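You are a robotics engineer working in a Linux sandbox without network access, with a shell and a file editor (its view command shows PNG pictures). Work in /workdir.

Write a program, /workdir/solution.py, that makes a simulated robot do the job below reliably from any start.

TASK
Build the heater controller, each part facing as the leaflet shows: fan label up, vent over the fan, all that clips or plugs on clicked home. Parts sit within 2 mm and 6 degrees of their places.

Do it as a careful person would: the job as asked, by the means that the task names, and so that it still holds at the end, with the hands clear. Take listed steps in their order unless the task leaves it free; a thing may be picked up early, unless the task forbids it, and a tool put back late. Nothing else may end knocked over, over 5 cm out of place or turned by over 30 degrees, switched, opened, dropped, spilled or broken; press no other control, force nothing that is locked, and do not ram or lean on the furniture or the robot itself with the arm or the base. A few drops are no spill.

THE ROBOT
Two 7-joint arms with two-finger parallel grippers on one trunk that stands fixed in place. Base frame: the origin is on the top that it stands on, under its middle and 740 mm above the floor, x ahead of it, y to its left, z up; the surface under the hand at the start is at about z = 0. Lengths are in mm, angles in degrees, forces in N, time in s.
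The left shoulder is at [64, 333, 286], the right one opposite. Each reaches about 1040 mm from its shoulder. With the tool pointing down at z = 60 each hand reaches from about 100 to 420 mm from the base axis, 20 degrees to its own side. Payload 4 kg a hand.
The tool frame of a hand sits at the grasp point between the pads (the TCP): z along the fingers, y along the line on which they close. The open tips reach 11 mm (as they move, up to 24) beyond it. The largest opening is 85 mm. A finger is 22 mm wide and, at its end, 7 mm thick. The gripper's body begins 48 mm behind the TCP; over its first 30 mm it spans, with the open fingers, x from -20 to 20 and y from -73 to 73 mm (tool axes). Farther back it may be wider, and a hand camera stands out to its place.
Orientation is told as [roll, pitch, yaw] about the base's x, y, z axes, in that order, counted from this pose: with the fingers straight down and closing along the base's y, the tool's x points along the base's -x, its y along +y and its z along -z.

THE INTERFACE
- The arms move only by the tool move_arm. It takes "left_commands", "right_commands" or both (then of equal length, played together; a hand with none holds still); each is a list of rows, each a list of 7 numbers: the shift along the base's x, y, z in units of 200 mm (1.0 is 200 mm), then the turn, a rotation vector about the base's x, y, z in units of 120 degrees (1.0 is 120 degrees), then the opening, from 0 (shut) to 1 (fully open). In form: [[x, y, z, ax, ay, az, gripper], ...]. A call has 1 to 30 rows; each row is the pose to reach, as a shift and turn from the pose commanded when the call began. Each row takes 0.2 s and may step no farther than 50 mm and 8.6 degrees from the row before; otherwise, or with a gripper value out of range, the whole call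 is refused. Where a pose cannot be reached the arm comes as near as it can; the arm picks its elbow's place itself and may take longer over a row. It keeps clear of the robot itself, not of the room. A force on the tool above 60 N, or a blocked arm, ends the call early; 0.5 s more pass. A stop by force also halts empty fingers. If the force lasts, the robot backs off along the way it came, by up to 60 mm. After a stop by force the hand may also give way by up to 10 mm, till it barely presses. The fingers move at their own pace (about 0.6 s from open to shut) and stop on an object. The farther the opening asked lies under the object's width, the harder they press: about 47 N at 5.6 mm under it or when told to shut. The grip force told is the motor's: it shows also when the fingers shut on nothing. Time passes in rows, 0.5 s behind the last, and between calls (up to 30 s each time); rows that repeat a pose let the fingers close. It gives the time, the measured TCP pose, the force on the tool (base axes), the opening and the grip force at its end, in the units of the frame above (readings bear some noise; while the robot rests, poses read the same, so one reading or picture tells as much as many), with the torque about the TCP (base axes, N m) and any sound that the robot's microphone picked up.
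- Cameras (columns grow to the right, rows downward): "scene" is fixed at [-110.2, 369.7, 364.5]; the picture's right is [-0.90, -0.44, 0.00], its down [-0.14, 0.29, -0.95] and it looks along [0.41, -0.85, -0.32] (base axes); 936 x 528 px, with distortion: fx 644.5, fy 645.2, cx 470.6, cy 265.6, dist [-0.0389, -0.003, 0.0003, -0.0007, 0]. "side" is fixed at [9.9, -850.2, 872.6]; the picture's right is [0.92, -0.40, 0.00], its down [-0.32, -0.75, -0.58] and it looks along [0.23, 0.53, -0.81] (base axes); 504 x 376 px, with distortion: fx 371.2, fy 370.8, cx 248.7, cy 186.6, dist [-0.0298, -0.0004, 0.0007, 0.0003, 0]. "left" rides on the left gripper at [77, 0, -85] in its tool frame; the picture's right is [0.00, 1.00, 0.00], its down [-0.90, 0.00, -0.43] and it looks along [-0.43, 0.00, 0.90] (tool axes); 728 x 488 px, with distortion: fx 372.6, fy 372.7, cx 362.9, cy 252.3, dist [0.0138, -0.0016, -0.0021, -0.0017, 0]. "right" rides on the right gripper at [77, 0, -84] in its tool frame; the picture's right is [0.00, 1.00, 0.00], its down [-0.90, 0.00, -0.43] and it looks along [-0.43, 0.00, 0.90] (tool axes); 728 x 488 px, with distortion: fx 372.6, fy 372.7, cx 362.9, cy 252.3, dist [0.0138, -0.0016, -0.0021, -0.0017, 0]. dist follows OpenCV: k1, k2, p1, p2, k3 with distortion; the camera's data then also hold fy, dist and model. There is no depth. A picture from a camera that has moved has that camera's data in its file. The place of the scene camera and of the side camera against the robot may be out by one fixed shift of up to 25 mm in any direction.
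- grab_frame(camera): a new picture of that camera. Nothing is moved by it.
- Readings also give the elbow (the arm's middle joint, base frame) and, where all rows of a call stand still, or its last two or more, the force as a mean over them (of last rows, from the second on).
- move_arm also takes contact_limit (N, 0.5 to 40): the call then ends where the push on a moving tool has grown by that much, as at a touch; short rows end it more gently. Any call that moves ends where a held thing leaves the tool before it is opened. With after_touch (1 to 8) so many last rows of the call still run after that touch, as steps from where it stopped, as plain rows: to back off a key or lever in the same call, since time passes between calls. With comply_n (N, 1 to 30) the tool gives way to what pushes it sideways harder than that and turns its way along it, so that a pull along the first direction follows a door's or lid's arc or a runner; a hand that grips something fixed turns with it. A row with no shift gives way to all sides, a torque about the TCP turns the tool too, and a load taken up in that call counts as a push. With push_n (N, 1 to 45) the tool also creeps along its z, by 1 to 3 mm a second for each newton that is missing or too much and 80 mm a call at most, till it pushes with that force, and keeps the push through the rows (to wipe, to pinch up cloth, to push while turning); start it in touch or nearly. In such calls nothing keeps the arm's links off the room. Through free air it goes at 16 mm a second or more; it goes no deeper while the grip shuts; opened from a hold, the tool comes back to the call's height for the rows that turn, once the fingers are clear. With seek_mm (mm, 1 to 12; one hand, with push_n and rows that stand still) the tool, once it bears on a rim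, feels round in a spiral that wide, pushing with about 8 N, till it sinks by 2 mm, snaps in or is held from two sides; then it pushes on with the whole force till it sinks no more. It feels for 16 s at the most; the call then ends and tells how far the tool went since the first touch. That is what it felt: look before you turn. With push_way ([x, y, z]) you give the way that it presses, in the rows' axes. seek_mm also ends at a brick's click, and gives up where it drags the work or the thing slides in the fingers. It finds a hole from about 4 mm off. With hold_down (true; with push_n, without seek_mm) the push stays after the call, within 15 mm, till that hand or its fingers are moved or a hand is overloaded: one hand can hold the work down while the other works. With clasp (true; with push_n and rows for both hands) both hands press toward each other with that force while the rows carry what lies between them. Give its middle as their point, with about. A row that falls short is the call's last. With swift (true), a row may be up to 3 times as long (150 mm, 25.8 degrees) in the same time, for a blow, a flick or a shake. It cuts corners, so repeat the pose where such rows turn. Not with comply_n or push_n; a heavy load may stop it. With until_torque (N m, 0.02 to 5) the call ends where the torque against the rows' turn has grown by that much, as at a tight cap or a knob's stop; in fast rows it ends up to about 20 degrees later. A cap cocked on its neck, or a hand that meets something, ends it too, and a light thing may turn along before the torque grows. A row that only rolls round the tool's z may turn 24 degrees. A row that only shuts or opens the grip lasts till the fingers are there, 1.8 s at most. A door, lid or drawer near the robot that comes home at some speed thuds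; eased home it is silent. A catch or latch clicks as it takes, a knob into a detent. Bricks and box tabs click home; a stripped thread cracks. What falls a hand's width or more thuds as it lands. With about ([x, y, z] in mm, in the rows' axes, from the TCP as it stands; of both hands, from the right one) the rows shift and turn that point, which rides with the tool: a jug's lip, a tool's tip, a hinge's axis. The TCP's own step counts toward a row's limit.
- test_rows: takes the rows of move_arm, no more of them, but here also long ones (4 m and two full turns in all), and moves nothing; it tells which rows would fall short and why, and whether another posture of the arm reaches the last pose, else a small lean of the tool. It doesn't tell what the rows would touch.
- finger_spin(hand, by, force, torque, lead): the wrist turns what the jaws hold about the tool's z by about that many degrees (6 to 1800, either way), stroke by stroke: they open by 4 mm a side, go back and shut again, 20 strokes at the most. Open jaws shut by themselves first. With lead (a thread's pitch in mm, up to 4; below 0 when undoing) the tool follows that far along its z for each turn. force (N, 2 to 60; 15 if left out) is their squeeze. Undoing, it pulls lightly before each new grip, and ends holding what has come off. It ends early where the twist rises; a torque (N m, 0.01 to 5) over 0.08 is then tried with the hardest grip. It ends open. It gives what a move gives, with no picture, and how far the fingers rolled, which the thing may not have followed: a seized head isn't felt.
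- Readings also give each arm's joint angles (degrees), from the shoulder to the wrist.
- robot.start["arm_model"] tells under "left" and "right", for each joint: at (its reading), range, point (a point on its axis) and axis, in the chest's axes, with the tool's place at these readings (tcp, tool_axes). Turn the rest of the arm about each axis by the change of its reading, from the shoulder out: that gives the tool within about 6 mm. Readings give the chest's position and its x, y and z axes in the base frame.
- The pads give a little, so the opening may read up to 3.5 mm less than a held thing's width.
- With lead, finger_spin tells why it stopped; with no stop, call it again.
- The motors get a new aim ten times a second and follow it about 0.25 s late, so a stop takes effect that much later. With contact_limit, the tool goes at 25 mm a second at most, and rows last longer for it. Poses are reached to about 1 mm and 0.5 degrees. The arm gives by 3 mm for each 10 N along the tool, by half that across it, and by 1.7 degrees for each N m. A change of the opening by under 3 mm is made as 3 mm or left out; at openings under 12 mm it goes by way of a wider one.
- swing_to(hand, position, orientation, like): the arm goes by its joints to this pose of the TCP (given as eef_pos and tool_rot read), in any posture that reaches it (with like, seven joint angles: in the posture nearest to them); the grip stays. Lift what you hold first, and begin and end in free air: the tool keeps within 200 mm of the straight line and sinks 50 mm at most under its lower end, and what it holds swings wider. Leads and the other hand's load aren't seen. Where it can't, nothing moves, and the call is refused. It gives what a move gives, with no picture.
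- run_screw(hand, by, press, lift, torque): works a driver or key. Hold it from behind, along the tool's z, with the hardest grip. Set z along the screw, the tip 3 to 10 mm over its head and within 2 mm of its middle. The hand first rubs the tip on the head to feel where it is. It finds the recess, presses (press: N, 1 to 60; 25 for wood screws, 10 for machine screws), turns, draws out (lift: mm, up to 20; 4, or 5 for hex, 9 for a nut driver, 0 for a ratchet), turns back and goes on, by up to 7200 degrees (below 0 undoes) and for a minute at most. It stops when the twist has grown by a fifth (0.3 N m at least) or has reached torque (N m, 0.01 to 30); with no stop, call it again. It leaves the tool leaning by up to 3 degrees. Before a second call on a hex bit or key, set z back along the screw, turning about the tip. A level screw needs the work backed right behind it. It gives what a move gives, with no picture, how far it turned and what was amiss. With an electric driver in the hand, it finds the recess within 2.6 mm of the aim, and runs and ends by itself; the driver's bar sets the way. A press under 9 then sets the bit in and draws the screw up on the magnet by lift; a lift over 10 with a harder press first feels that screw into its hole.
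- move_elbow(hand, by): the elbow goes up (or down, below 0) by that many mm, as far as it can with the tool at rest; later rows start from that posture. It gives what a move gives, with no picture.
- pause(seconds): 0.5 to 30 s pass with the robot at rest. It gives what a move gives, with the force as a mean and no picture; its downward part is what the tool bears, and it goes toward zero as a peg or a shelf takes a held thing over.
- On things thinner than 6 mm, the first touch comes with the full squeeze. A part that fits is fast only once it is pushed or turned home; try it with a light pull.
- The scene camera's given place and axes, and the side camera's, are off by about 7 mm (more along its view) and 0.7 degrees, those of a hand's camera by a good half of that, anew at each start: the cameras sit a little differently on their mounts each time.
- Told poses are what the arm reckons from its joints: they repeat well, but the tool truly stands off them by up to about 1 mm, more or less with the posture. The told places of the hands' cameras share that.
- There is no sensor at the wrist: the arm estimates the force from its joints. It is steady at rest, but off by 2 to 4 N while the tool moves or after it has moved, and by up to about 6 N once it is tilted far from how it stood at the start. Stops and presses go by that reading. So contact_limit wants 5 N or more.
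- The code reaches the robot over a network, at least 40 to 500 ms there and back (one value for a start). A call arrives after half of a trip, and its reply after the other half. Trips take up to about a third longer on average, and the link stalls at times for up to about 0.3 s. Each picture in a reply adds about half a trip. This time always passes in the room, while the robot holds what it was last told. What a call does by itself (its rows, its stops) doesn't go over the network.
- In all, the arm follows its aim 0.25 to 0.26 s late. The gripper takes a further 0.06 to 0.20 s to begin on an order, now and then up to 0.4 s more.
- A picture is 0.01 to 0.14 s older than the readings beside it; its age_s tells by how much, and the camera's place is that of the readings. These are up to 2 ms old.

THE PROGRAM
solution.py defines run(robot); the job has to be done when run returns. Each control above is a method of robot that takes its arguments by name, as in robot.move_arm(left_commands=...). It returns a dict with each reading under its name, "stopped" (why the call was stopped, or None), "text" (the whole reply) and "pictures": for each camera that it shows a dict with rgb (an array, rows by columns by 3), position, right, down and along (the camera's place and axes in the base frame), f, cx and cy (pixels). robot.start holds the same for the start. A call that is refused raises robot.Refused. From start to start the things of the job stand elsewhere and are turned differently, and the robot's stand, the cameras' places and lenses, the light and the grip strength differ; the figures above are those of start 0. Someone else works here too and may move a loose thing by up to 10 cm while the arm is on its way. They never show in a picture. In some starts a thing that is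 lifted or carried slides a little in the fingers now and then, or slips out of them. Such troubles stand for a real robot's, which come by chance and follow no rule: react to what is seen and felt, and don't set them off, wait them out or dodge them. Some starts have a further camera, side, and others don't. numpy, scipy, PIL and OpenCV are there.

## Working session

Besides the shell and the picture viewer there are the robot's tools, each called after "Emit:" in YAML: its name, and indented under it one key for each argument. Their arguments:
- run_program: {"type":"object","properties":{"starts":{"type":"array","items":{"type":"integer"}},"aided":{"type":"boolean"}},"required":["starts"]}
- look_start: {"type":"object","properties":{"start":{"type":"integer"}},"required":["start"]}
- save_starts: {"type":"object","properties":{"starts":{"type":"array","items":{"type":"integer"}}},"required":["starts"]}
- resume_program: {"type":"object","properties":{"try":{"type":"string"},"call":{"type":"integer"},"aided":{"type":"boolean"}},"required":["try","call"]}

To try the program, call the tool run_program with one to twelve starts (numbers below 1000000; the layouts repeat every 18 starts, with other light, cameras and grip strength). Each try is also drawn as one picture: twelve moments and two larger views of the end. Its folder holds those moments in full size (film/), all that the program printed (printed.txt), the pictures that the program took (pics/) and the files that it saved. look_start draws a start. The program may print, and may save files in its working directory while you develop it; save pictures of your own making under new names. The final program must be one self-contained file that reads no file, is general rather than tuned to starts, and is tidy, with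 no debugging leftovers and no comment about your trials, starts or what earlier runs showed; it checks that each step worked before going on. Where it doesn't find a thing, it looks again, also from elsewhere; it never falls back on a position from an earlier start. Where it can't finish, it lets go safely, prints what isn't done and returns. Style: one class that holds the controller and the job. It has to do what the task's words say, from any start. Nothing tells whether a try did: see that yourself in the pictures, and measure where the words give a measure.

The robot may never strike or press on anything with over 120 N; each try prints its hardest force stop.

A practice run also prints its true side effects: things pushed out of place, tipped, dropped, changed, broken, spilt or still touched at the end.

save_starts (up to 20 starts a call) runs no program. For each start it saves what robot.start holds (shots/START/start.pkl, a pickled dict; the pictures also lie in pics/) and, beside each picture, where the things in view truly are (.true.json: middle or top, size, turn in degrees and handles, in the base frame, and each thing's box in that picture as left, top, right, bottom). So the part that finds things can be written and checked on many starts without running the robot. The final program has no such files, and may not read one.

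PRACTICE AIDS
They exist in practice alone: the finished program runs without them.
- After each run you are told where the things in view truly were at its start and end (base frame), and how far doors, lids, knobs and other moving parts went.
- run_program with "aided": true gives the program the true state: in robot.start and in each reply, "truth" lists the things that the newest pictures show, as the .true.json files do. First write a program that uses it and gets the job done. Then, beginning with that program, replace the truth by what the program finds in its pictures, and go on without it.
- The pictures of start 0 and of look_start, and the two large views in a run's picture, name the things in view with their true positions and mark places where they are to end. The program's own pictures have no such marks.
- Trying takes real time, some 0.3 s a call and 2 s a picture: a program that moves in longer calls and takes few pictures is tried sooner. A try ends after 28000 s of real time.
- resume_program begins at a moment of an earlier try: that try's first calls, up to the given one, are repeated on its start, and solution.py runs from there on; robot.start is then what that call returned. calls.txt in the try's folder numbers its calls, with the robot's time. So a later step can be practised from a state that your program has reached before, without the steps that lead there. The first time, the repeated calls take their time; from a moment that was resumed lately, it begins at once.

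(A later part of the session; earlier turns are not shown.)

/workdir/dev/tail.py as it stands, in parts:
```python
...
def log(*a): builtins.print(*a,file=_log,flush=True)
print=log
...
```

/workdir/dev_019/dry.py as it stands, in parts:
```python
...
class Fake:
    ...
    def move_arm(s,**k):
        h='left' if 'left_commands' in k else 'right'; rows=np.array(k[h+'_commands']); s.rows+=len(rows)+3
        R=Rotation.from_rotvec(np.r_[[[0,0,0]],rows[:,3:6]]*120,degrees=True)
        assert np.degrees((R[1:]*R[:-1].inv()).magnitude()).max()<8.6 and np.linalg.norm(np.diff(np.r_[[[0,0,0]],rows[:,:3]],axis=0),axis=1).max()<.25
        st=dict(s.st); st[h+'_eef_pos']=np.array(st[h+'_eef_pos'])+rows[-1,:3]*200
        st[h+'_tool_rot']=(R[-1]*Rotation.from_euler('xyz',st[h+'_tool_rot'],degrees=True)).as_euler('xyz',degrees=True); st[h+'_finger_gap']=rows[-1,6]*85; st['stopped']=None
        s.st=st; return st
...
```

```bash
cd /workdir && grep -n -A40 "== relay" runs/019_start49/log.txt | cut -c1-420 | head -70; ls runs/019_start49/ | grep '^s0'; sed -n 400,415p runs/019_start49/calls.txt | cut -c1-260
```

```text
82:== relay #336 t=429.5 real=590
83- PLAN #337 relay right dir=90 tilt=-45 cost=7.3 stage roll 90 [ 397. -153.   26.] -> [ 329. -142.   29.]
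84-  v36 refit relay s=0.76 d [ 1.45 -0.35  0.  ] 0.08 z 8.0
85-   elbow right t=450.5 [-4.4, 41.8, 0.9, 133.0, -69.9, 46.9, 172.9]
86-  v37 staged relay slide=-0.3 q=0.71 gap 18.7
87-  push 4.8:0 3.1:-0 1.0:-1 0.1:2 -0.0:8 | left [-0.75 -0.03  0.08] [ 1.  1. -1.]
88-   elbow right t=469.4 [-68.2, 25.1, 26.5, 92.4, -13.8, 65.8, 102.2]
89- PLAN #366 relay left dir=270 tilt=6 cost=1.6 direct spin 0 [ 325. -121.   38.] -> [ 239. -363.   56.]
90-   elbow left t=481.7 [45.8, 41.6, -19.7, 94.0, 16.6, 41.9, 8.0]
91-  v38 refit relay s=0.73 d [ 0.13 -1.03  0.  ] 2.25 z 0.0
92-  v39 held relay slide=-0.1 q=0.50 gap 19.1
93-  v39 refit assembly s=0.68 d [ 0.09 -0.02 -0.48] -0.03 z -0.2
94-  v39 refit board s=0.55 d [ 0.05 -0.11  0.  ] 0.17 z 14.8
95-  push [-0.93 -0.11] 7.2:1 6.9:4 6.2:6 6.0:8 5.7:10(-0,5) 5.5:12(-0,4) 4.9:14(0,5) 4.6:17(-1,6) 4.5:19(-1,6) 3.8:20(-1,5) 3.8:22(-1,6) 3.7:25(-1,6) 3.5:28(-1,7) | left [ 0.37 -0.41  4.  ] [-0. -0.  1.]
96-  v40 refit assembly s=0.66 d [ 0.4  -0.57 -0.2 ] -0.18 z -0.4
97-  v40 seated relay q=0.68 a=0.88 [0.42 1.61 0.  ] 0.3
98-   #428 t=538.8 {} [241.0, -378.0, 66.8] F [0.7, 0.5, 2.2] gap 0.0 STOP: stopped in row 1 (left hand): the arm was blocked; the commanded pose is now the measured one  
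99-  TROUBLE the left arm was stopped: stopped in row 1 (left hand): the arm was blocked; the commanded pose is now the measured one
100-   #429 t=539.8 {} [240.6, -378.7, 106.0] F [1.3, 0.6, -1.2] gap 0.0 STOP: None  
101-   #431 t=541.0 {} [241.3, -364.4, 103.3] F [2.5, 0.1, -0.1] gap 40.0 STOP: None  
102-  v41 refit assembly s=0.62 d [-0.1  -0.09 -0.16] -0.06 z -0.56
103-  v41 seated relay q=0.34 a=0.72 [ 1.83 -0.16  0.  ] 0.4
104-   #434 t=544.2 {} [241.0, -364.4, 103.1] F [2.6, 0.3, 0.1] gap 0.0 STOP: None  
105-   #436 t=545.5 {} [239.2, -374.6, 81.3] F [0.7, 0.4, -0.2] gap 0.0 STOP: None  
106-   #437 t=547.0 {'contact_limit': 15} [239.8, -375.0, 69.8] F [0.9, 0.7, -0.3] gap 0.0 STOP: None  
107-   #438 t=548.2 {} [238.2, -374.8, 69.7] F [1.4, 0.1, -0.7] gap 0.0 STOP: None  
108-   #439 t=549.5 {} [239.9, -375.0, 70.1] F [1.5, 0.9, -0.3] gap 0.0 STOP: None  
109-   #440 t=550.7 {} [239.8, -375.1, 70.1] F [1.2, 0.9, -0.3] gap 0.0 STOP: None  
110-   #441 t=551.5 {} [239.8, -375.3, 67.5] F [1.3, 0.6, -0.2] gap 0.0 STOP: None  
111-   #442 t=552.3 {} [239.9, -375.8, 67.0] F [1.1, 1.5, 5.1] gap 0.0 STOP: None  
112-   #443 t=553.1 {} [240.2, -375.5, 67.1] F [1.0, 3.4, 7.9] gap 0.0 STOP: None  
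113-   #444 t=553.9 {} [240.2, -375.5, 67.0] F [0.5, 4.5, 10.5] gap 0.0 STOP: None  
114-   #445 t=554.7 {} [240.2, -375.5, 67.0] F [0.2, 5.7, 12.9] gap 0.0 STOP: None  
115-   #446 t=555.5 {} [240.2, -375.5, 67.0] F [0.3, 4.8, 14.8] gap 0.0 STOP: None  
116-   #447 t=556.4 {} [240.2, -375.5, 66.9] F [0.0, 5.8, 17.4] gap 0.0 STOP: None  
117-   #448 t=557.3 {} [240.1, -375.5, 66.9] F [0.4, 5.3, 20.3] gap 0.0 STOP: None  
118-   #449 t=558.1 {} [240.0, -375.6, 66.8] F [0.3, 6.9, 23.0] gap 0.0 STOP: None  
119-   #450 t=558.9 {} [240.0, -375.5, 66.8] F [-0.4, 5.1, 24.8] gap 0.0 STOP: None  
120-   #451 t=559.7 {} [240.0, -375.5, 66.7] F [-0.6, 6.2, 27.2] gap 0.0 STOP: None  
121-   #452 t=560.5 {} [240.0, -375.5, 66.7] F [-0.3, 6.2, 29.1] gap 0.0 STOP: None  
122-   #453 t=561.4 {} [240.0, -375.6, 66.7] F [-0.7, 7.5, 31.5] gap 0.0 STOP: None  
s0026.pkl
s0062.pkl
s0094.pkl
s0129.pkl
s0161.pkl
s0199.pkl
s0234.pkl
s0269.pkl
s0304.pkl
s0336.pkl
400 513.1 s move_arm
401 514.2 s move_arm
402 515.3 s pause
403 515.5 s grab_frame
404 517.3 s move_arm
405 517.5 s test_rows
406 518.5 s move_arm
407 520.0 s move_arm
408 521.2 s move_arm
409 522.4 s move_arm
410 523.6 s move_arm
411 524.4 s move_arm
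412 525.3 s move_arm
413 526.1 s move_arm
414 526.9 s move_arm
415 527.7 s move_arm
```

```bash
cd /workdir && sed -n 122,135p runs/019_start49/log.txt | cut -c1-260; grep -n "blocked" runs/019_start40/log.txt | cut -c1-250; grep -n -A6 "blocked" runs/019_start40/log.txt | cut -c1-420 | head -20; python3 - <<'E'
import re,glob
for f in sorted(glob.glob('runs/01[789]_*/log.txt')):
    name=None
    for l in open(f):
        if l.startswith('=='): name=l.split()[1]
        if l.startswith('  push'):
            fs=[int(x) for x in re.findall(r':(-?\d+)',l.split('|')[0])]
            if fs and max(fs)>38: print(f[5:16],name,l.strip()[:330])
E
```

```text
   #453 t=561.4 {} [240.0, -375.6, 66.7] F [-0.7, 7.5, 31.5] gap 0.0 STOP: None  
   #454 t=562.2 {} [240.0, -375.5, 66.7] F [-0.5, 7.0, 33.4] gap 0.0 STOP: None  
   #455 t=563.0 {} [240.0, -375.5, 66.7] F [0.0, 6.6, 36.1] gap 0.0 STOP: None  
   #456 t=563.8 {} [240.0, -375.5, 66.6] F [-0.4, 7.8, 38.9] gap 0.0 STOP: None  
   #457 t=564.6 {} [240.0, -375.5, 66.6] F [-0.3, 7.1, 40.5] gap 0.0 STOP: None  
   #458 t=565.9 {} [239.8, -375.2, 67.3] F [0.9, 1.5, 2.5] gap 0.0 STOP: stopped in row 1 (left hand): the arm was blocked; the commanded pose is now the measured one  
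  TROUBLE the left arm was stopped: stopped in row 1 (left hand): the arm was blocked; the commanded pose is now the measured one
   #459 t=566.9 {} [239.4, -375.3, 107.4] F [0.3, -0.5, -1.5] gap 0.0 STOP: None  
   #461 t=568.1 {} [240.8, -364.9, 102.5] F [0.9, -0.9, 0.1] gap 40.0 STOP: None  
  v42 refit assembly s=0.60 d [-0.03 -0.47  0.26] -0.0 z -0.3
  v42 seated relay q=0.36 a=0.79 [ 1.33 -0.72  0.  ] -4.4
   #464 t=571.2 {} [240.7, -365.0, 102.3] F [1.4, -1.1, -0.2] gap 0.0 STOP: None  
   #466 t=573.2 {} [239.4, -375.6, 82.2] F [0.5, 1.2, -0.9] gap 0.0 STOP: None  
   #467 t=574.7 {'contact_limit': 15} [238.6, -375.1, 70.1] F [1.4, 0.1, -0.2] gap 0.0 STOP: None  
140:   #593 t=753.5 {} [327.2, -266.6, 66.4] F [-0.1, -0.1, 0.9] gap 0.0 STOP: stopped in row 1 (left hand): the arm was blocked; the commanded pose is now the measured one  
141:  TROUBLE the left arm was stopped: stopped in row 1 (left hand): the arm was blocked; the commanded pose is now the measured one
140:   #593 t=753.5 {} [327.2, -266.6, 66.4] F [-0.1, -0.1, 0.9] gap 0.0 STOP: stopped in row 1 (left hand): the arm was blocked; the commanded pose is now the measured one  
141:  TROUBLE the left arm was stopped: stopped in row 1 (left hand): the arm was blocked; the commanded pose is now the measured one
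142-   #594 t=754.6 {} [327.0, -267.5, 105.6] F [-0.6, -0.6, -2.1] gap 0.0 STOP: None  
143-   #596 t=756.2 {} [325.5, -255.3, 102.9] F [-1.4, -1.4, 0.1] gap 40.1 STOP: None  
144-  v55 refit assembly s=0.67 d [ 0.07 -0.06  0.17] 0.03 z -0.29
145-  v55 seated relay q=0.41 a=0.82 [0.91 0.08 0.  ] -1.8
146-   #599 t=759.6 {} [325.8, -254.9, 102.7] F [-1.2, -1.8, -0.7] gap 0.0 STOP: None  
147-   #601 t=761.1 {} [325.9, -262.8, 81.5] F [-0.6, 0.3, -1.6] gap 0.0 STOP: None  
017_start41 hood push 4.3:-2 -0.5:1 -0.7:6 -0.8:10 -0.9:16 -1.0:21(-2,4) -0.9:26(-3,3) -0.9:31(-4,4) -1.1:35(-4,3) -2.3:40(-5,1)<snap> | left [-0.71 -0.23 -1.73] [1. 1. 0.]
017_start45 relay push 3.7:0 2.2:8 2.2:15 1.8:21 0.8:23 0.4:30 -0.1:33 -0.4:37 -0.5:43 -2.0:50(-4,2)<snap> | left [ 1.71  0.85 -1.43] [0. 1. 1.]
019_start40 relay push 4.4:1 4.3:7 4.2:11 3.9:14(-1,4) 3.8:16 4.0:18(-1,4) 3.3:20 3.3:23 3.0:25(-2,4) 3.0:28(-2,4) 3.0:31(-2,5) 2.9:33(-2,5) 2.8:35(-2,4) 2.7:38(-3,5) 2.3:40(-3,5) 2.3:42(-3,5) 2.2:45(-4,5) 2.1:48(-3,6) 3.7:1 2.9:6 2.9:9 2.8:12 2.7:15(-2,4) 2.7:17(-3,4) 2.7:20(-2,3) 2.6:22(-3,5) 2.6:26(-3,5) 2.6:29(-3,6) 2.5:31(-3,6) 2.5:34(-4,7) 
019_start48 relay push 3.5:-0 2.5:7 2.5:12 2.3:18 2.0:21 1.9:26 1.8:31 1.7:35(-1,-4) 1.5:39(-1,-4) -1.4:38(-2,-4)<snap> | left [ 0.27  1.78 -1.05] [-0.  1.  2.]
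```

```bash
cd /workdir && cat > solution.py <<'E'
def show(tag, r):
    print(tag, r['t'], r['left_eef_pos'], r['left_tool_rot'], 'F', r['left_force'], r['stopped'], r.get('heard'))
    print('   ', r['text'][:400].replace('\n', ' | '))
def run(robot):
    r = robot.pause(seconds=0.5); show('start', r)
    for n in (15, 25, 35, 45, 45):
        r = robot.move_arm(left_commands=[[0]*7]*5, push_n=n, push_way=[0, 0, -1]); show('push %d' % n, r)
        r = robot.pause(seconds=0.5); show('  rest', r)
    r = robot.move_arm(left_commands=[[0, 0, 0.05, 0, 0, 0, 0]]*3); show('up10', r)
    r = robot.move_arm(left_commands=[[0, 0, 0.15, 0, 0, 0, 0]]*3); show('up30', r)
E
```

```text
(no output)
```

Emit:
resume_program:
  try: "019_start49"
  call: 410

```text
start 49: the program ran to its end; ended at 541 s after 13 calls; force stops 0; side effects: none; picture: runs/020_start49/film.png
truly, at the start (base frame, mm): controller base middle [235.0, -422.0, 13.0], turned -93.0 degrees; controller board middle [340.0, -231.0, 17.0], turned -90.0 degrees; cooling fan middle [6.0, -551.0, 10.0], turned -135.0 degrees; power module middle [181.0, -635.0, 11.0], turned 40.0 degrees; humidity sensor middle [301.0, -548.0, 12.0], turned -24.0 degrees; board spacer middle [61.0, -570.0, 5.0], turned -94.0 degrees; board spacer middle [316.0, -100.0, 5.0], turned -112.0 degrees; board spacer middle [276.0, -98.0, 5.0], turned 166.0 degrees; board spacer middle [378.0, -407.0, 5.0], turned -171.0 degrees; board clip middle [418.0, -380.0, 6.0], turned 155.0 degrees; board clip middle [97.0, 21.0, 6.0], turned -89.0 degrees; board clip middle [272.0, -298.0, 6.0], turned -10.0 degrees; board clip middle [377.0, -78.0, 6.0], turned -89.0 degrees; relay middle [196.0, -248.0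, 8.0], turned 26.0 degrees; relay middle [402.0, -170.0, 8.0], turned -78.0 degrees; radio module middle [265.0, -229.0, 9.0], turned 68.0 degrees
truly, at the end (base frame, mm): controller base middle [237.0, -424.0, 13.0], turned -93.0 degrees; controller board middle [238.0, -395.0, 19.0], turned -94.0 degrees; cooling fan middle [6.0, -551.0, 10.0], turned -135.0 degrees; power module middle [181.0, -635.0, 11.0], turned 40.0 degrees; humidity sensor middle [301.0, -548.0, 12.0], turned -24.0 degrees; board spacer middle [214.0, -439.0, 10.0], turned -115.0 degrees; board spacer middle [256.0, -442.0, 10.0], turned 176.0 degrees; board clip middle [257.0, -442.0, 23.0], turned -118.0 degrees; board clip middle [215.0, -439.0, 23.0], turned -62.0 degrees; board clip middle [262.0, -352.0, 23.0], turned -14.0 degrees; board clip middle [220.0, -349.0, 23.0], turned -107.0 degrees; relay middle [196.0, -248.0, 8.0], turned 26.0 degrees; relay middle [241.0, -368.0, 30.0], turned -94.0 degrees; radio module middle [265.0, -229.0, 9.0], turned 68.0 degrees; terminal plug middle [136.0, -76.0, 6.0], turned 53.0 degrees; controller hood middle [325.0, -673.0, 27.0], turned -154.0 degrees
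.3, -0.1, 1.5] None None
    t: 536.2 | left_eef_pos: [240.9, -380.9, 66.0] | left_tool_rot: [-0.4, 6.7, 86.6] | left_force: [0.3, -0.1, 1.5] | left_mean force: [0.54, 0.11, 1.57] | left_torque: [0.07, 0.31, -0.05] | left_finger_gap: 0.0 | left_grasp_force: 45.6 | left_joint angles: [70.2, 69.8, -19.3, 33.3, 17.3, 72.0, 12.8] | left_elbow: [199.0, -39.0, 433.1] | right_eef_pos: [59.9, -788.4, 229.9] | right_tool_rot: [0.1, 0.1, -179.8] | right_force
push 45 537.8 [242.1, -383.7, 64.7] [-0.4, 7.2, 86.6] F [-3.2, 11.4, 34.9] None None
    t: 537.8 | left_eef_pos: [242.1, -383.7, 64.7] | left_tool_rot: [-0.4, 7.2, 86.6] | left_force: [-3.2, 11.4, 34.9] | left_mean force: [-1.68, 8.0, 21.77] | left_torque: [0.56, 0.44, -0.04] | left_finger_gap: 0.0 | left_grasp_force: 46.8 | left_joint angles: [70.2, 70.0, -19.2, 33.1, 17.2, 71.5, 12.9] | left_elbow: [199.2, -39.0, 432.3] | right_eef_pos: [59.8, -788.4, 230.2] | right_tool_rot: [0.1, 0.1, -179.8] | right_fo
  rest 538.9 [242.1, -383.9, 64.7] [-0.4, 7.2, 86.6] F [-3.2, 10.9, 34.6] None None
    t: 538.9 | left_eef_pos: [242.1, -383.9, 64.7] | left_tool_rot: [-0.4, 7.2, 86.6] | left_force: [-3.2, 10.9, 34.6] | left_mean force: [-3.14, 11.16, 34.87] | left_torque: [0.56, 0.41, -0.03] | left_finger_gap: 0.0 | left_grasp_force: 47.1 | left_joint angles: [70.2, 70.0, -19.2, 33.1, 17.2, 71.5, 12.9] | left_elbow: [199.2, -39.0, 432.3] | right_eef_pos: [59.8, -788.4, 230.2] | right_tool_rot: [0.1, 0.1, -179.8] | right_
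up10 540.1 [242.2, -384.0, 64.9] [-0.5, 7.3, 86.6] F [-1.5, 4.7, 23.3] None None
    t: 540.1 | left_eef_pos: [242.2, -384.0, 64.9] | left_tool_rot: [-0.5, 7.3, 86.6] | left_force: [-1.5, 4.7, 23.3] | left_mean force: [-1.4, 4.48, 23.6] | left_torque: [0.27, 0.36, -0.02] | left_finger_gap: 0.0 | left_grasp_force: 45.2 | left_joint angles: [70.2, 69.9, -19.2, 33.3, 17.2, 71.3, 12.8] | left_elbow: [199.2, -39.0, 432.3] | right_eef_pos: [59.9, -788.4, 230.1] | right_tool_rot: [0.1, 0.1, -179.8] | right_forc
up30 541.3 [241.2, -380.6, 75.1] [-0.4, 6.7, 86.6] F [1.9, 0.2, -0.5] None None
    t: 541.3 | left_eef_pos: [241.2, -380.6, 75.1] | left_tool_rot: [-0.4, 6.7, 86.6] | left_force: [1.9, 0.2, -0.5] | left_mean force: [1.62, 0.26, -0.69] | left_torque: [0.19, 0.36, -0.02] | left_finger_gap: 0.0 | left_grasp_force: 45.5 | left_joint angles: [70.3, 69.2, -19.1, 32.8, 17.0, 72.9, 12.9] | left_elbow: [196.9, -37.9, 436.9] | right_eef_pos: [59.9, -788.5, 229.8] | right_tool_rot: [0.1, 0.1, -179.8] | right_forc
```

```bash
cd /workdir && cut -c1-200 runs/020_start49/printed.txt | grep -v '^    '; grep '^    ' runs/020_start49/printed.txt | cut -c1-60 | head -3
```

```text
start 524.7 [239.7, -374.6, 70.3] [-0.1, 5.6, 86.5] F [1.4, -0.1, -0.2] None None
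push 15 526.4 [240.2, -376.5, 67.3] [-0.2, 5.9, 86.5] F [0.5, 3.1, 14.7] None None
  rest 527.5 [240.2, -376.5, 67.2] [-0.2, 5.9, 86.5] F [0.6, 2.7, 14.4] None None
push 25 529.1 [240.8, -378.3, 66.9] [-0.3, 6.3, 86.4] F [-0.4, 3.9, 23.7] None None
  rest 530.2 [240.8, -378.4, 66.9] [-0.3, 6.3, 86.4] F [-0.1, 3.7, 23.8] None None
push 35 531.8 [241.2, -379.3, 66.2] [-0.4, 6.4, 86.5] F [-0.4, 9.1, 35.4] None None
  rest 532.9 [241.3, -379.5, 66.2] [-0.4, 6.4, 86.5] F [-0.2, 8.5, 35.5] None None
push 45 535.0 [240.8, -380.9, 66.1] [-0.4, 6.7, 86.6] F [0.9, 0.7, 2.5] stopped in row 5 (left hand): the arm was blocked; the commanded pose is now the measured one None
  rest 536.2 [240.9, -380.9, 66.0] [-0.4, 6.7, 86.6] F [0.3, -0.1, 1.5] None None
push 45 537.8 [242.1, -383.7, 64.7] [-0.4, 7.2, 86.6] F [-3.2, 11.4, 34.9] None None
  rest 538.9 [242.1, -383.9, 64.7] [-0.4, 7.2, 86.6] F [-3.2, 10.9, 34.6] None None
up10 540.1 [242.2, -384.0, 64.9] [-0.5, 7.3, 86.6] F [-1.5, 4.7, 23.3] None None
up30 541.3 [241.2, -380.6, 75.1] [-0.4, 6.7, 86.6] F [1.9, 0.2, -0.5] None None
    t: 524.7 | left_eef_pos: [239.7, -374.6, 70.3] | left_to
    t: 526.4 | left_eef_pos: [240.2, -376.5, 67.3] | left_to
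    t: 527.5 | left_eef_pos: [240.2, -376.5, 67.2] | left_to
```

```bash
cd /workdir && cat dev/gm.py; cat dev/off.py | head -60; python3 dev/gm.py runs/019_start74; grep -n -A60 "== radio" runs/019_start74/log.txt | cut -c1-200 | head -70
```

```text
exec(open('dev/off.py').read())
ims=[]
for d in sys.argv[1:]:
    g,ob=pickle.load(open(d+'/ground.pkl','rb')); 
    im=np.dstack([np.clip(g*.8,0,255),cv2.resize(ob.astype(np.uint8)*70,g.shape[::-1],interpolation=0),(g>1000)*160]).astype(np.uint8).copy()
    v=pickle.load(open(sorted(glob.glob(d+'/v*.pkl'))[min(8,len(glob.glob(d+'/v*.pkl'))-1)],'rb'))
    for n,T,s in v['things']:
        c=cv2.convexHull(cells(apply(T,corners(KINDS[n].solids))).T[:,::-1].astype(np.int32).copy()); cv2.polylines(im,[c],True,(255,255,255),3)
    for s in SHOULDERS.values(): 
        cv2.circle(im,tuple(int(x) for x in cells(s)[::-1]),30,(255,255,0),-1); cv2.circle(im,tuple(int(x) for x in cells(s)[::-1]),int(400/1.5),(255,255,0),2)
    ims.append(cv2.resize(im[::-1,::-1],None,fx=.35,fy=.35,interpolation=cv2.INTER_AREA))
tile(ims,3)
import sys,glob,pickle,json,time
exec(''.join(open('dev/p_%s.py'%n).read() for n in ('head','parts','vision','find','hand')))
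NAMES={'controller base':'base','controller board':'board','cooling fan':'fan','power module':'power','humidity sensor':'sensor','board spacer':'spacer'}
def truth(l):
    out=[]
    for f in glob.glob(f'shots/{l%18}/pics/*.true.json'):
        for t in json.load(open(f))['things']:
            if not any(t['name']==o['name'] and np.allclose(t['centre'],o['centre'],atol=2) for o in out): out.append(t)
    return out
if 0:
    import collections
    print(collections.Counter(t['name'] for l in range(18) for t in truth(l)))
    for l in range(18):
        s=pickle.load(open(f'shots/{l}/start.pkl','rb'))
        print(l,s['left_eef_pos'],s['left_tool_rot'][2],s['right_eef_pos'],s['right_tool_rot'][2],list(s['pictures']),[np.round(s['pictures'][c]['position']).tolist() for c in ('scene','side') if c in s['pictures']])
NOM=twist(np.r_[77,0,-84.5,-19.983,-20.003,88.43])
STARTS=[0,1,2,3,4,6,8,10,12,14]
def toolT(rd,h): return pose(Rotation.from_euler('xyz',rd[h+'_tool_rot'],degrees=True).as_matrix()@np.diag([-1.,1,-1]),rd[h+'_eef_pos'])
def told(p): return pose(np.array([p['right'],p['down'],p['along']]).T,p['position'])
def tile(ims,cols,out='/tmp/a.png'):
    ims=[np.dstack([i]*3) if i.ndim==2 else i for i in ims]
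    h=max(i.shape[0] for i in ims);w=max(i.shape[1] for i in ims)
    W=np.zeros((h*((len(ims)+cols-1)//cols),w*cols,3),np.uint8)
    for k,i in enumerate(ims): W[k//cols*h:k//cols*h+i.shape[0],k%cols*w:k%cols*w+i.shape[1]]=np.clip(i,0,255)
    cv2.imwrite(out,W[...,::-1])
def raw(n):
    s=pickle.load(open(f'shots/{n}/start.pkl','rb')); out=[]
    for h in('left','right'):
        for f in sorted(glob.glob(f'runs/006_start{n}/sv_{h}?.pkl')):
            p=pickle.load(open(f,'rb')); out.append((h,p,p['reading']))
    for c,p in s['pictures'].items(): out.append((c,p,s))
    return out

_P=np.array(sum([rod('unknown',100,0,340,60,y) for y in(330,-330)],[])+rod('unknown',96,0,62)+rod('unknown',72,62,92)+box('unknown',184,56,88,114,-15),float)
def fingers(g): return np.array(sum([box('unknown',24,16,-30,13,0,s*(g/2+7))+box('unknown',34,44,-90,-22,0,s*(g/2+16)) for s in (1,-1)],[]))
def views(n,hands_only=True):
    out=[]
    for c,p,rd in raw(n):
        if c not in('left','right') and hands_only: continue
        v=make_view(p,told(p)); v.hand=c; v.blind=[(POSTS,np.eye(4))]
        if c in('left','right'): v.tool=toolT(rd,c); v.T=v.tool@NOM; v.gap=rd[c+'_finger_gap']
        if c in('left','right'): v.blind.append((finger_solids(rd[c+'_finger_gap']),toolT(rd,c)))
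        out.append(v)
    return out

def alike(kind,T,ref):
    """T turned by the kind's symmetry to be nearest to ref"""
    c=[T@turn('z',a) for a in (np.arange(kind.turns)*360/kind.turns if kind.turns else np.arange(0,360,2))]
    return min(c,key=lambda c:-np.trace(c[:3,:3].T@ref[:3,:3]))
def things_of(n,V):
    D=sorted(pickle.load(open(f'/tmp/det{n}.pkl','rb')),key=lambda d:-d[0]); C=[]
    for s,name,T,iv in D:
        if s<.4: continue
        k=KINDS[name]; m=middle_of(k.solids,T)
        for c in C:
            if np.linalg.norm(c.m-m)<28:
                if c.name==name:
                    T=alike(k,T,c.T)
                    if apart(T,c.T)[1]<15: c.sightings.append((s,V[iv],T))
                break
132:== radio #555 t=658.1 real=839
133-   elbow right t=670.8 [62.7, 30.4, -18.5, 95.0, 11.3, 56.4, 114.9]
134-   elbow right t=738.1 [102.8, 36.6, 27.3, 69.9, -16.2, 77.1, -116.6]
135-   elbow left t=787.5 [-50.0, 26.5, 20.4, 87.4, -9.6, 67.7, -93.9]
136-   elbow right t=803.4 [92.4, 37.2, -42.5, 76.3, 24.8, 75.8, -35.2]
137-   elbow right t=808.9 [91.9, 25.8, -9.5, 79.4, 4.5, 75.4, -19.7]
138-   elbow left t=847.5 [-7.1, 37.0, -23.2, 69.4, 13.8, 76.4, 24.8]
139-   elbow right t=885.0 [101.9, 54.2, -38.2, 40.3, 30.2, 92.2, -105.5]
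140-   elbow right t=886.6 [101.5, 53.9, -38.4, 40.7, 30.0, 91.7, -105.4]
141-   test_rows: right hand would fall short: row 22, 23, 24, 25, 26, 27, 28 (row 22: the arm would meet the robot's body; short by 4.0 mm and 7.0 degrees; another posture of the arm reaches the last
142-   test_rows: right hand would fall short: row 27, 28, 29 (row 27: the arm would meet the robot's body; short by 5.0 mm and 4.0 degrees; another posture of the arm reaches the last pose)
143-   test_rows: right hand would fall short: row 20, 21, 22, 23, 24, 25, 26, 27, 28, 29, 30 (row 20: the arm would meet the robot's body; short by 4.0 mm and 7.0 degrees; another posture of the arm 
144-   test_rows: right hand would fall short: row 27, 28, 29, 30 (row 27: the arm would meet the robot's body; short by 10.0 mm and 7.0 degrees; another posture of the arm reaches the last pose)
145-   test_rows: right hand would fall short: row 16, 17, 18, 19, 20, 21, 22, 23, 24, 25, 26, 27, 28, 29, 30 (row 16: the arm would meet the robot's body; short by 8.0 mm and 13.0 degrees; another po
146-   test_rows: right hand would fall short: row 26, 27, 28, 29, 30 (row 26: the arm would meet the robot's body; short by 8.0 mm and 6.0 degrees; another posture of the arm reaches the last pose)
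147-   test_rows: right hand would fall short: row 28, 29, 30 (row 28: the arm would meet the robot's body; short by 3.0 mm and 5.0 degrees; another posture of the arm reaches the last pose)
148-   elbow right t=894.1 [101.5, 55.6, -47.2, 40.8, 37.5, 93.7, -65.3]
149-   elbow right t=896.7 [101.9, 56.7, -52.5, 41.4, 41.4, 94.5, -23.9]
150-   elbow right t=899.4 [101.9, 58.8, -62.3, 42.1, 49.8, 96.9, 16.6]
151-   elbow right t=902.0 [102.4, 60.2, -68.5, 43.8, 54.8, 98.0, 57.0]
152-   elbow right t=904.6 [103.2, 63.0, -77.5, 43.5, 62.3, 101.4, 98.4]
153-   elbow right t=906.7 [103.3, 64.0, -81.2, 44.9, 65.4, 102.2, 111.1]
154-  TROUBLE no radio is to be seen
155-   elbow right t=909.0 [103.3, 63.9, -81.2, 44.9, 65.4, 102.2, 111.1]
156-   #709 t=909.8 {} [-278.6, 194.3, 252.2] F [0.3, 0.4, 0.6] gap 85.2 STOP: None  ('SHORT', [103.9, 63.8, -83.2, 43.0, 67.0, 104.4, 111.8])
157-  UNTWIST right [103.3, 63.9, -81.2, 44.9, 65.4, 102.2, 111.1] [57.9, 8.1, -2.3, 89.7, 0.4, 82.2, -0.4]
158-   elbow right t=932.4 [63.9, 32.4, -18.1, 91.5, 11.1, 57.7, 74.5]
159-   elbow left t=1049.7 [-76.6, 24.7, 19.6, 90.6, -8.6, 66.1, -82.2]
160-   elbow right t=1064.0 [91.5, 37.6, -44.1, 76.4, 25.9, 76.0, -35.7]
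161-   elbow right t=1069.3 [87.5, 26.1, -16.1, 79.7, 7.2, 75.0, -21.9]
162-   elbow left t=1108.4 [-2.0, 35.7, -13.8, 70.0, 8.1, 75.1, 28.6]
163-   elbow left t=1135.8 [-69.7, 25.6, 23.8, 89.6, -10.6, 67.1, -31.7]
164-   elbow right t=1144.5 [101.8, 54.3, -38.6, 40.1, 30.5, 92.3, -105.6]
165-   elbow right t=1146.2 [101.8, 54.3, -38.6, 39.9, 30.4, 92.4, -105.5]
166-   elbow right t=1153.7 [101.4, 54.5, -44.7, 42.2, 34.9, 91.9, -64.6]
167-   elbow right t=1156.4 [101.7, 56.8, -54.0, 41.9, 42.9, 94.5, -24.4]
168-   elbow right t=1159.0 [102.1, 58.3, -60.6, 42.5, 48.3, 96.1, 16.7]
169-   elbow right t=1161.6 [102.5, 60.3, -68.5, 43.1, 54.6, 98.3, 57.5]
170-   elbow right t=1164.3 [103.0, 63.0, -78.1, 44.3, 62.7, 101.3, 97.8]
171-   elbow right t=1166.3 [103.2, 64.0, -81.6, 45.0, 66.0, 102.4, 110.9]
172-  TROUBLE no radio is to be seen
173-   elbow right t=1168.7 [103.2, 64.0, -81.6, 45.0, 66.0, 102.4, 110.9]
174-   #865 t=1169.4 {} [-278.3, 194.5, 252.4] F [-0.5, 0.5, -0.6] gap 85.2 STOP: None  ('SHORT', [103.8, 63.9, -83.8, 43.3, 67.7, 104.4, 111.4])
175-  UNTWIST right [103.2, 64.0, -81.6, 45.0, 66.0, 102.4, 110.9] [56.2, 8.0, -4.0, 89.8, 0.4, 82.1, -0.3]
176-   elbow right t=1191.3 [65.5, 32.1, -14.8, 91.3, 9.3, 57.7, 62.2]
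177-   elbow right t=1318.4 [92.1, 37.8, -43.5, 75.6, 25.6, 76.9, -35.4]
178-   elbow right t=1323.6 [87.3, 26.4, -16.5, 79.4, 7.4, 75.2, -21.7]
179-   elbow right t=1395.4 [101.7, 54.2, -38.4, 40.3, 30.2, 92.1, -105.4]
180-   elbow right t=1397.0 [101.7, 54.2, -38.4, 40.3, 30.2, 92.1, -105.4]
181-   elbow right t=1404.7 [101.8, 54.7, -44.2, 41.7, 34.8, 92.3, -64.6]
182-   elbow right t=1407.5 [102.1, 56.5, -51.7, 41.3, 40.9, 94.4, -23.5]
183-   elbow right t=1410.1 [102.0, 58.3, -60.8, 42.7, 48.4, 96.1, 16.7]
184-   elbow right t=1412.7 [102.7, 60.4, -68.3, 42.9, 54.6, 98.4, 57.3]
185-   elbow right t=1415.4 [103.0, 62.2, -75.9, 44.5, 60.8, 100.3, 98.3]
186-   elbow right t=1417.4 [103.4, 64.3, -82.1, 44.3, 66.2, 102.9, 111.5]
187-  TROUBLE no radio is to be seen
188-   elbow right t=1419.8 [103.4, 64.3, -82.1, 44.3, 66.2, 102.9, 111.5]
189-   #1018 t=1420.6 {} [-279.4, 194.5, 250.8] F [-0.6, -0.1, -0.9] gap 85.2 STOP: None  ('SHORT', [104.1, 64.3, -84.1, 42.5, 67.9, 104.9, 112.1])
190-  UNTWIST right [103.4, 64.3, -82.1, 44.3, 66.2, 102.9, 111.5] [55.0, 8.1, -5.5, 89.8, 0.7, 82.0, -0.3]
191-   elbow right t=1441.9 [65.4, 32.3, -15.8, 91.2, 10.3, 57.9, 67.7]
192-   elbow right t=1570.5 [91.8, 37.5, -43.2, 76.1, 25.1, 76.0, -35.3]
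```

View /tmp/a.png

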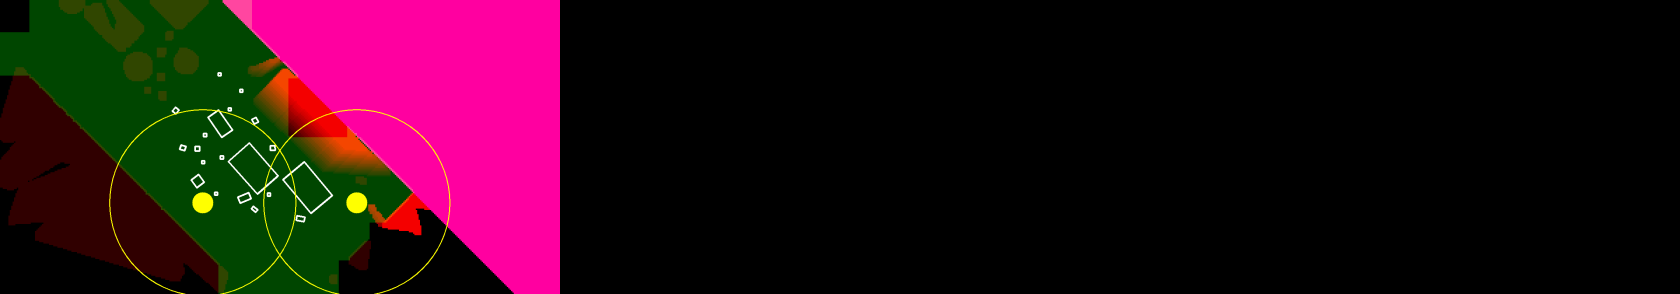

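```bash
cd /workdir && sed -n 60,120p dev/off.py; cat dev/vv.py; python3 dev/vv.py 4 0.6 019_start74:1,2,3,4,5,6,7,8
```

```text
                break
        else: C.append(SimpleNamespace(name=name,kind=k,m=m,T=T,sightings=[(s,V[iv],T)]))
    out=[]
    for name,k in KINDS.items(): out+=[c for c in C if c.name==name][:max(1,len(k.seats))]
    return out

def vload(f):
    d=pickle.load(open(f,'rb')); p=dict(d['pic']); p['rgb']=cv2.imdecode(p['rgb'],1); h=d['hand']
    v=make_view(p,toolT(d['state'],h)@d['mount'][h],d['white']); v.hand=h; v.tool=toolT(d['state'],h); v.gap=d['state'][h+'_finger_gap']
    v.fixtures=[(BOARD_REST,T) for s,T in d['fixtures'] if len(s)<5]; v.blind=[(POSTS,np.eye(4)),(np.r_[finger_solids(v.gap),KNUCKLES],v.tool)]; v.d=d
    v.things=[part(n,T,s) for n,T,s in d['things']]; v.held=None
    if d['held'] and isinstance(d['held'][0],str): v.held=SimpleNamespace(name=d['held'][0],kind=KINDS[d['held'][0]],T=v.tool@d['held'][1])
    elif d['held']: v.held=v.things[d['held'][0]]; v.held.T=v.tool@d['held'][1]
    return v
def others_of(v,th): return [(t.kind.solids,t.T) for t in v.things if t is not th]+v.fixtures
def draw(v,solids,T,others,size=420,pad=25,shades=None):
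    c=project(v,apply(T,corners(solids))); lo=np.clip(c.min(0)-pad,0,v.size-20).astype(int); hi=np.clip(c.max(0)+pad,lo+19,v.size).astype(int)
    s=size/max(hi-lo)
    im=cv2.resize(np.clip(v.rgb[lo[1]:hi[1],lo[0]:hi[0]],0,255).astype(np.uint8),None,fx=s,fy=s,interpolation=cv2.INTER_CUBIC)
    try:
        e=predict_edges(v,solids,T,others,*([] if shades is None else [shades])); at=project(v,apply(T,e.points)); match_edges(e,T,2.5); er=edge_error(e,T)
        for p,w,r in zip(at,e.weight,er):
            q=(p-lo+.5)*s-.5; cv2.circle(im,(int(q[0]*16),int(q[1]*16)),16,(0,255,255) if w>.5 and abs(r)<.7 else (255,0,255) if w>.5 else (255,255,0),-1,cv2.LINE_AA,4)
    except Exception as ex: print(ex)
    return im
np.set_printoptions(suppress=True,precision=2,linewidth=200)
exec(open('dev/off.py').read())
ims=[]; sc=float(sys.argv[2])
for a in sys.argv[3:]:
    run,ks=a.split(':')
    for k in ks.split(','):
        v=vload(f'runs/{run}/v{int(k):03d}.pkl'); im=cv2.resize(np.clip(v.rgb,0,255).astype(np.uint8),None,fx=sc,fy=sc,interpolation=cv2.INTER_AREA)
        cv2.putText(im,run[4:]+':'+k,(4,14),0,.5,(255,0,255),1); ims.append(im)
tile(ims,int(sys.argv[1]))
```

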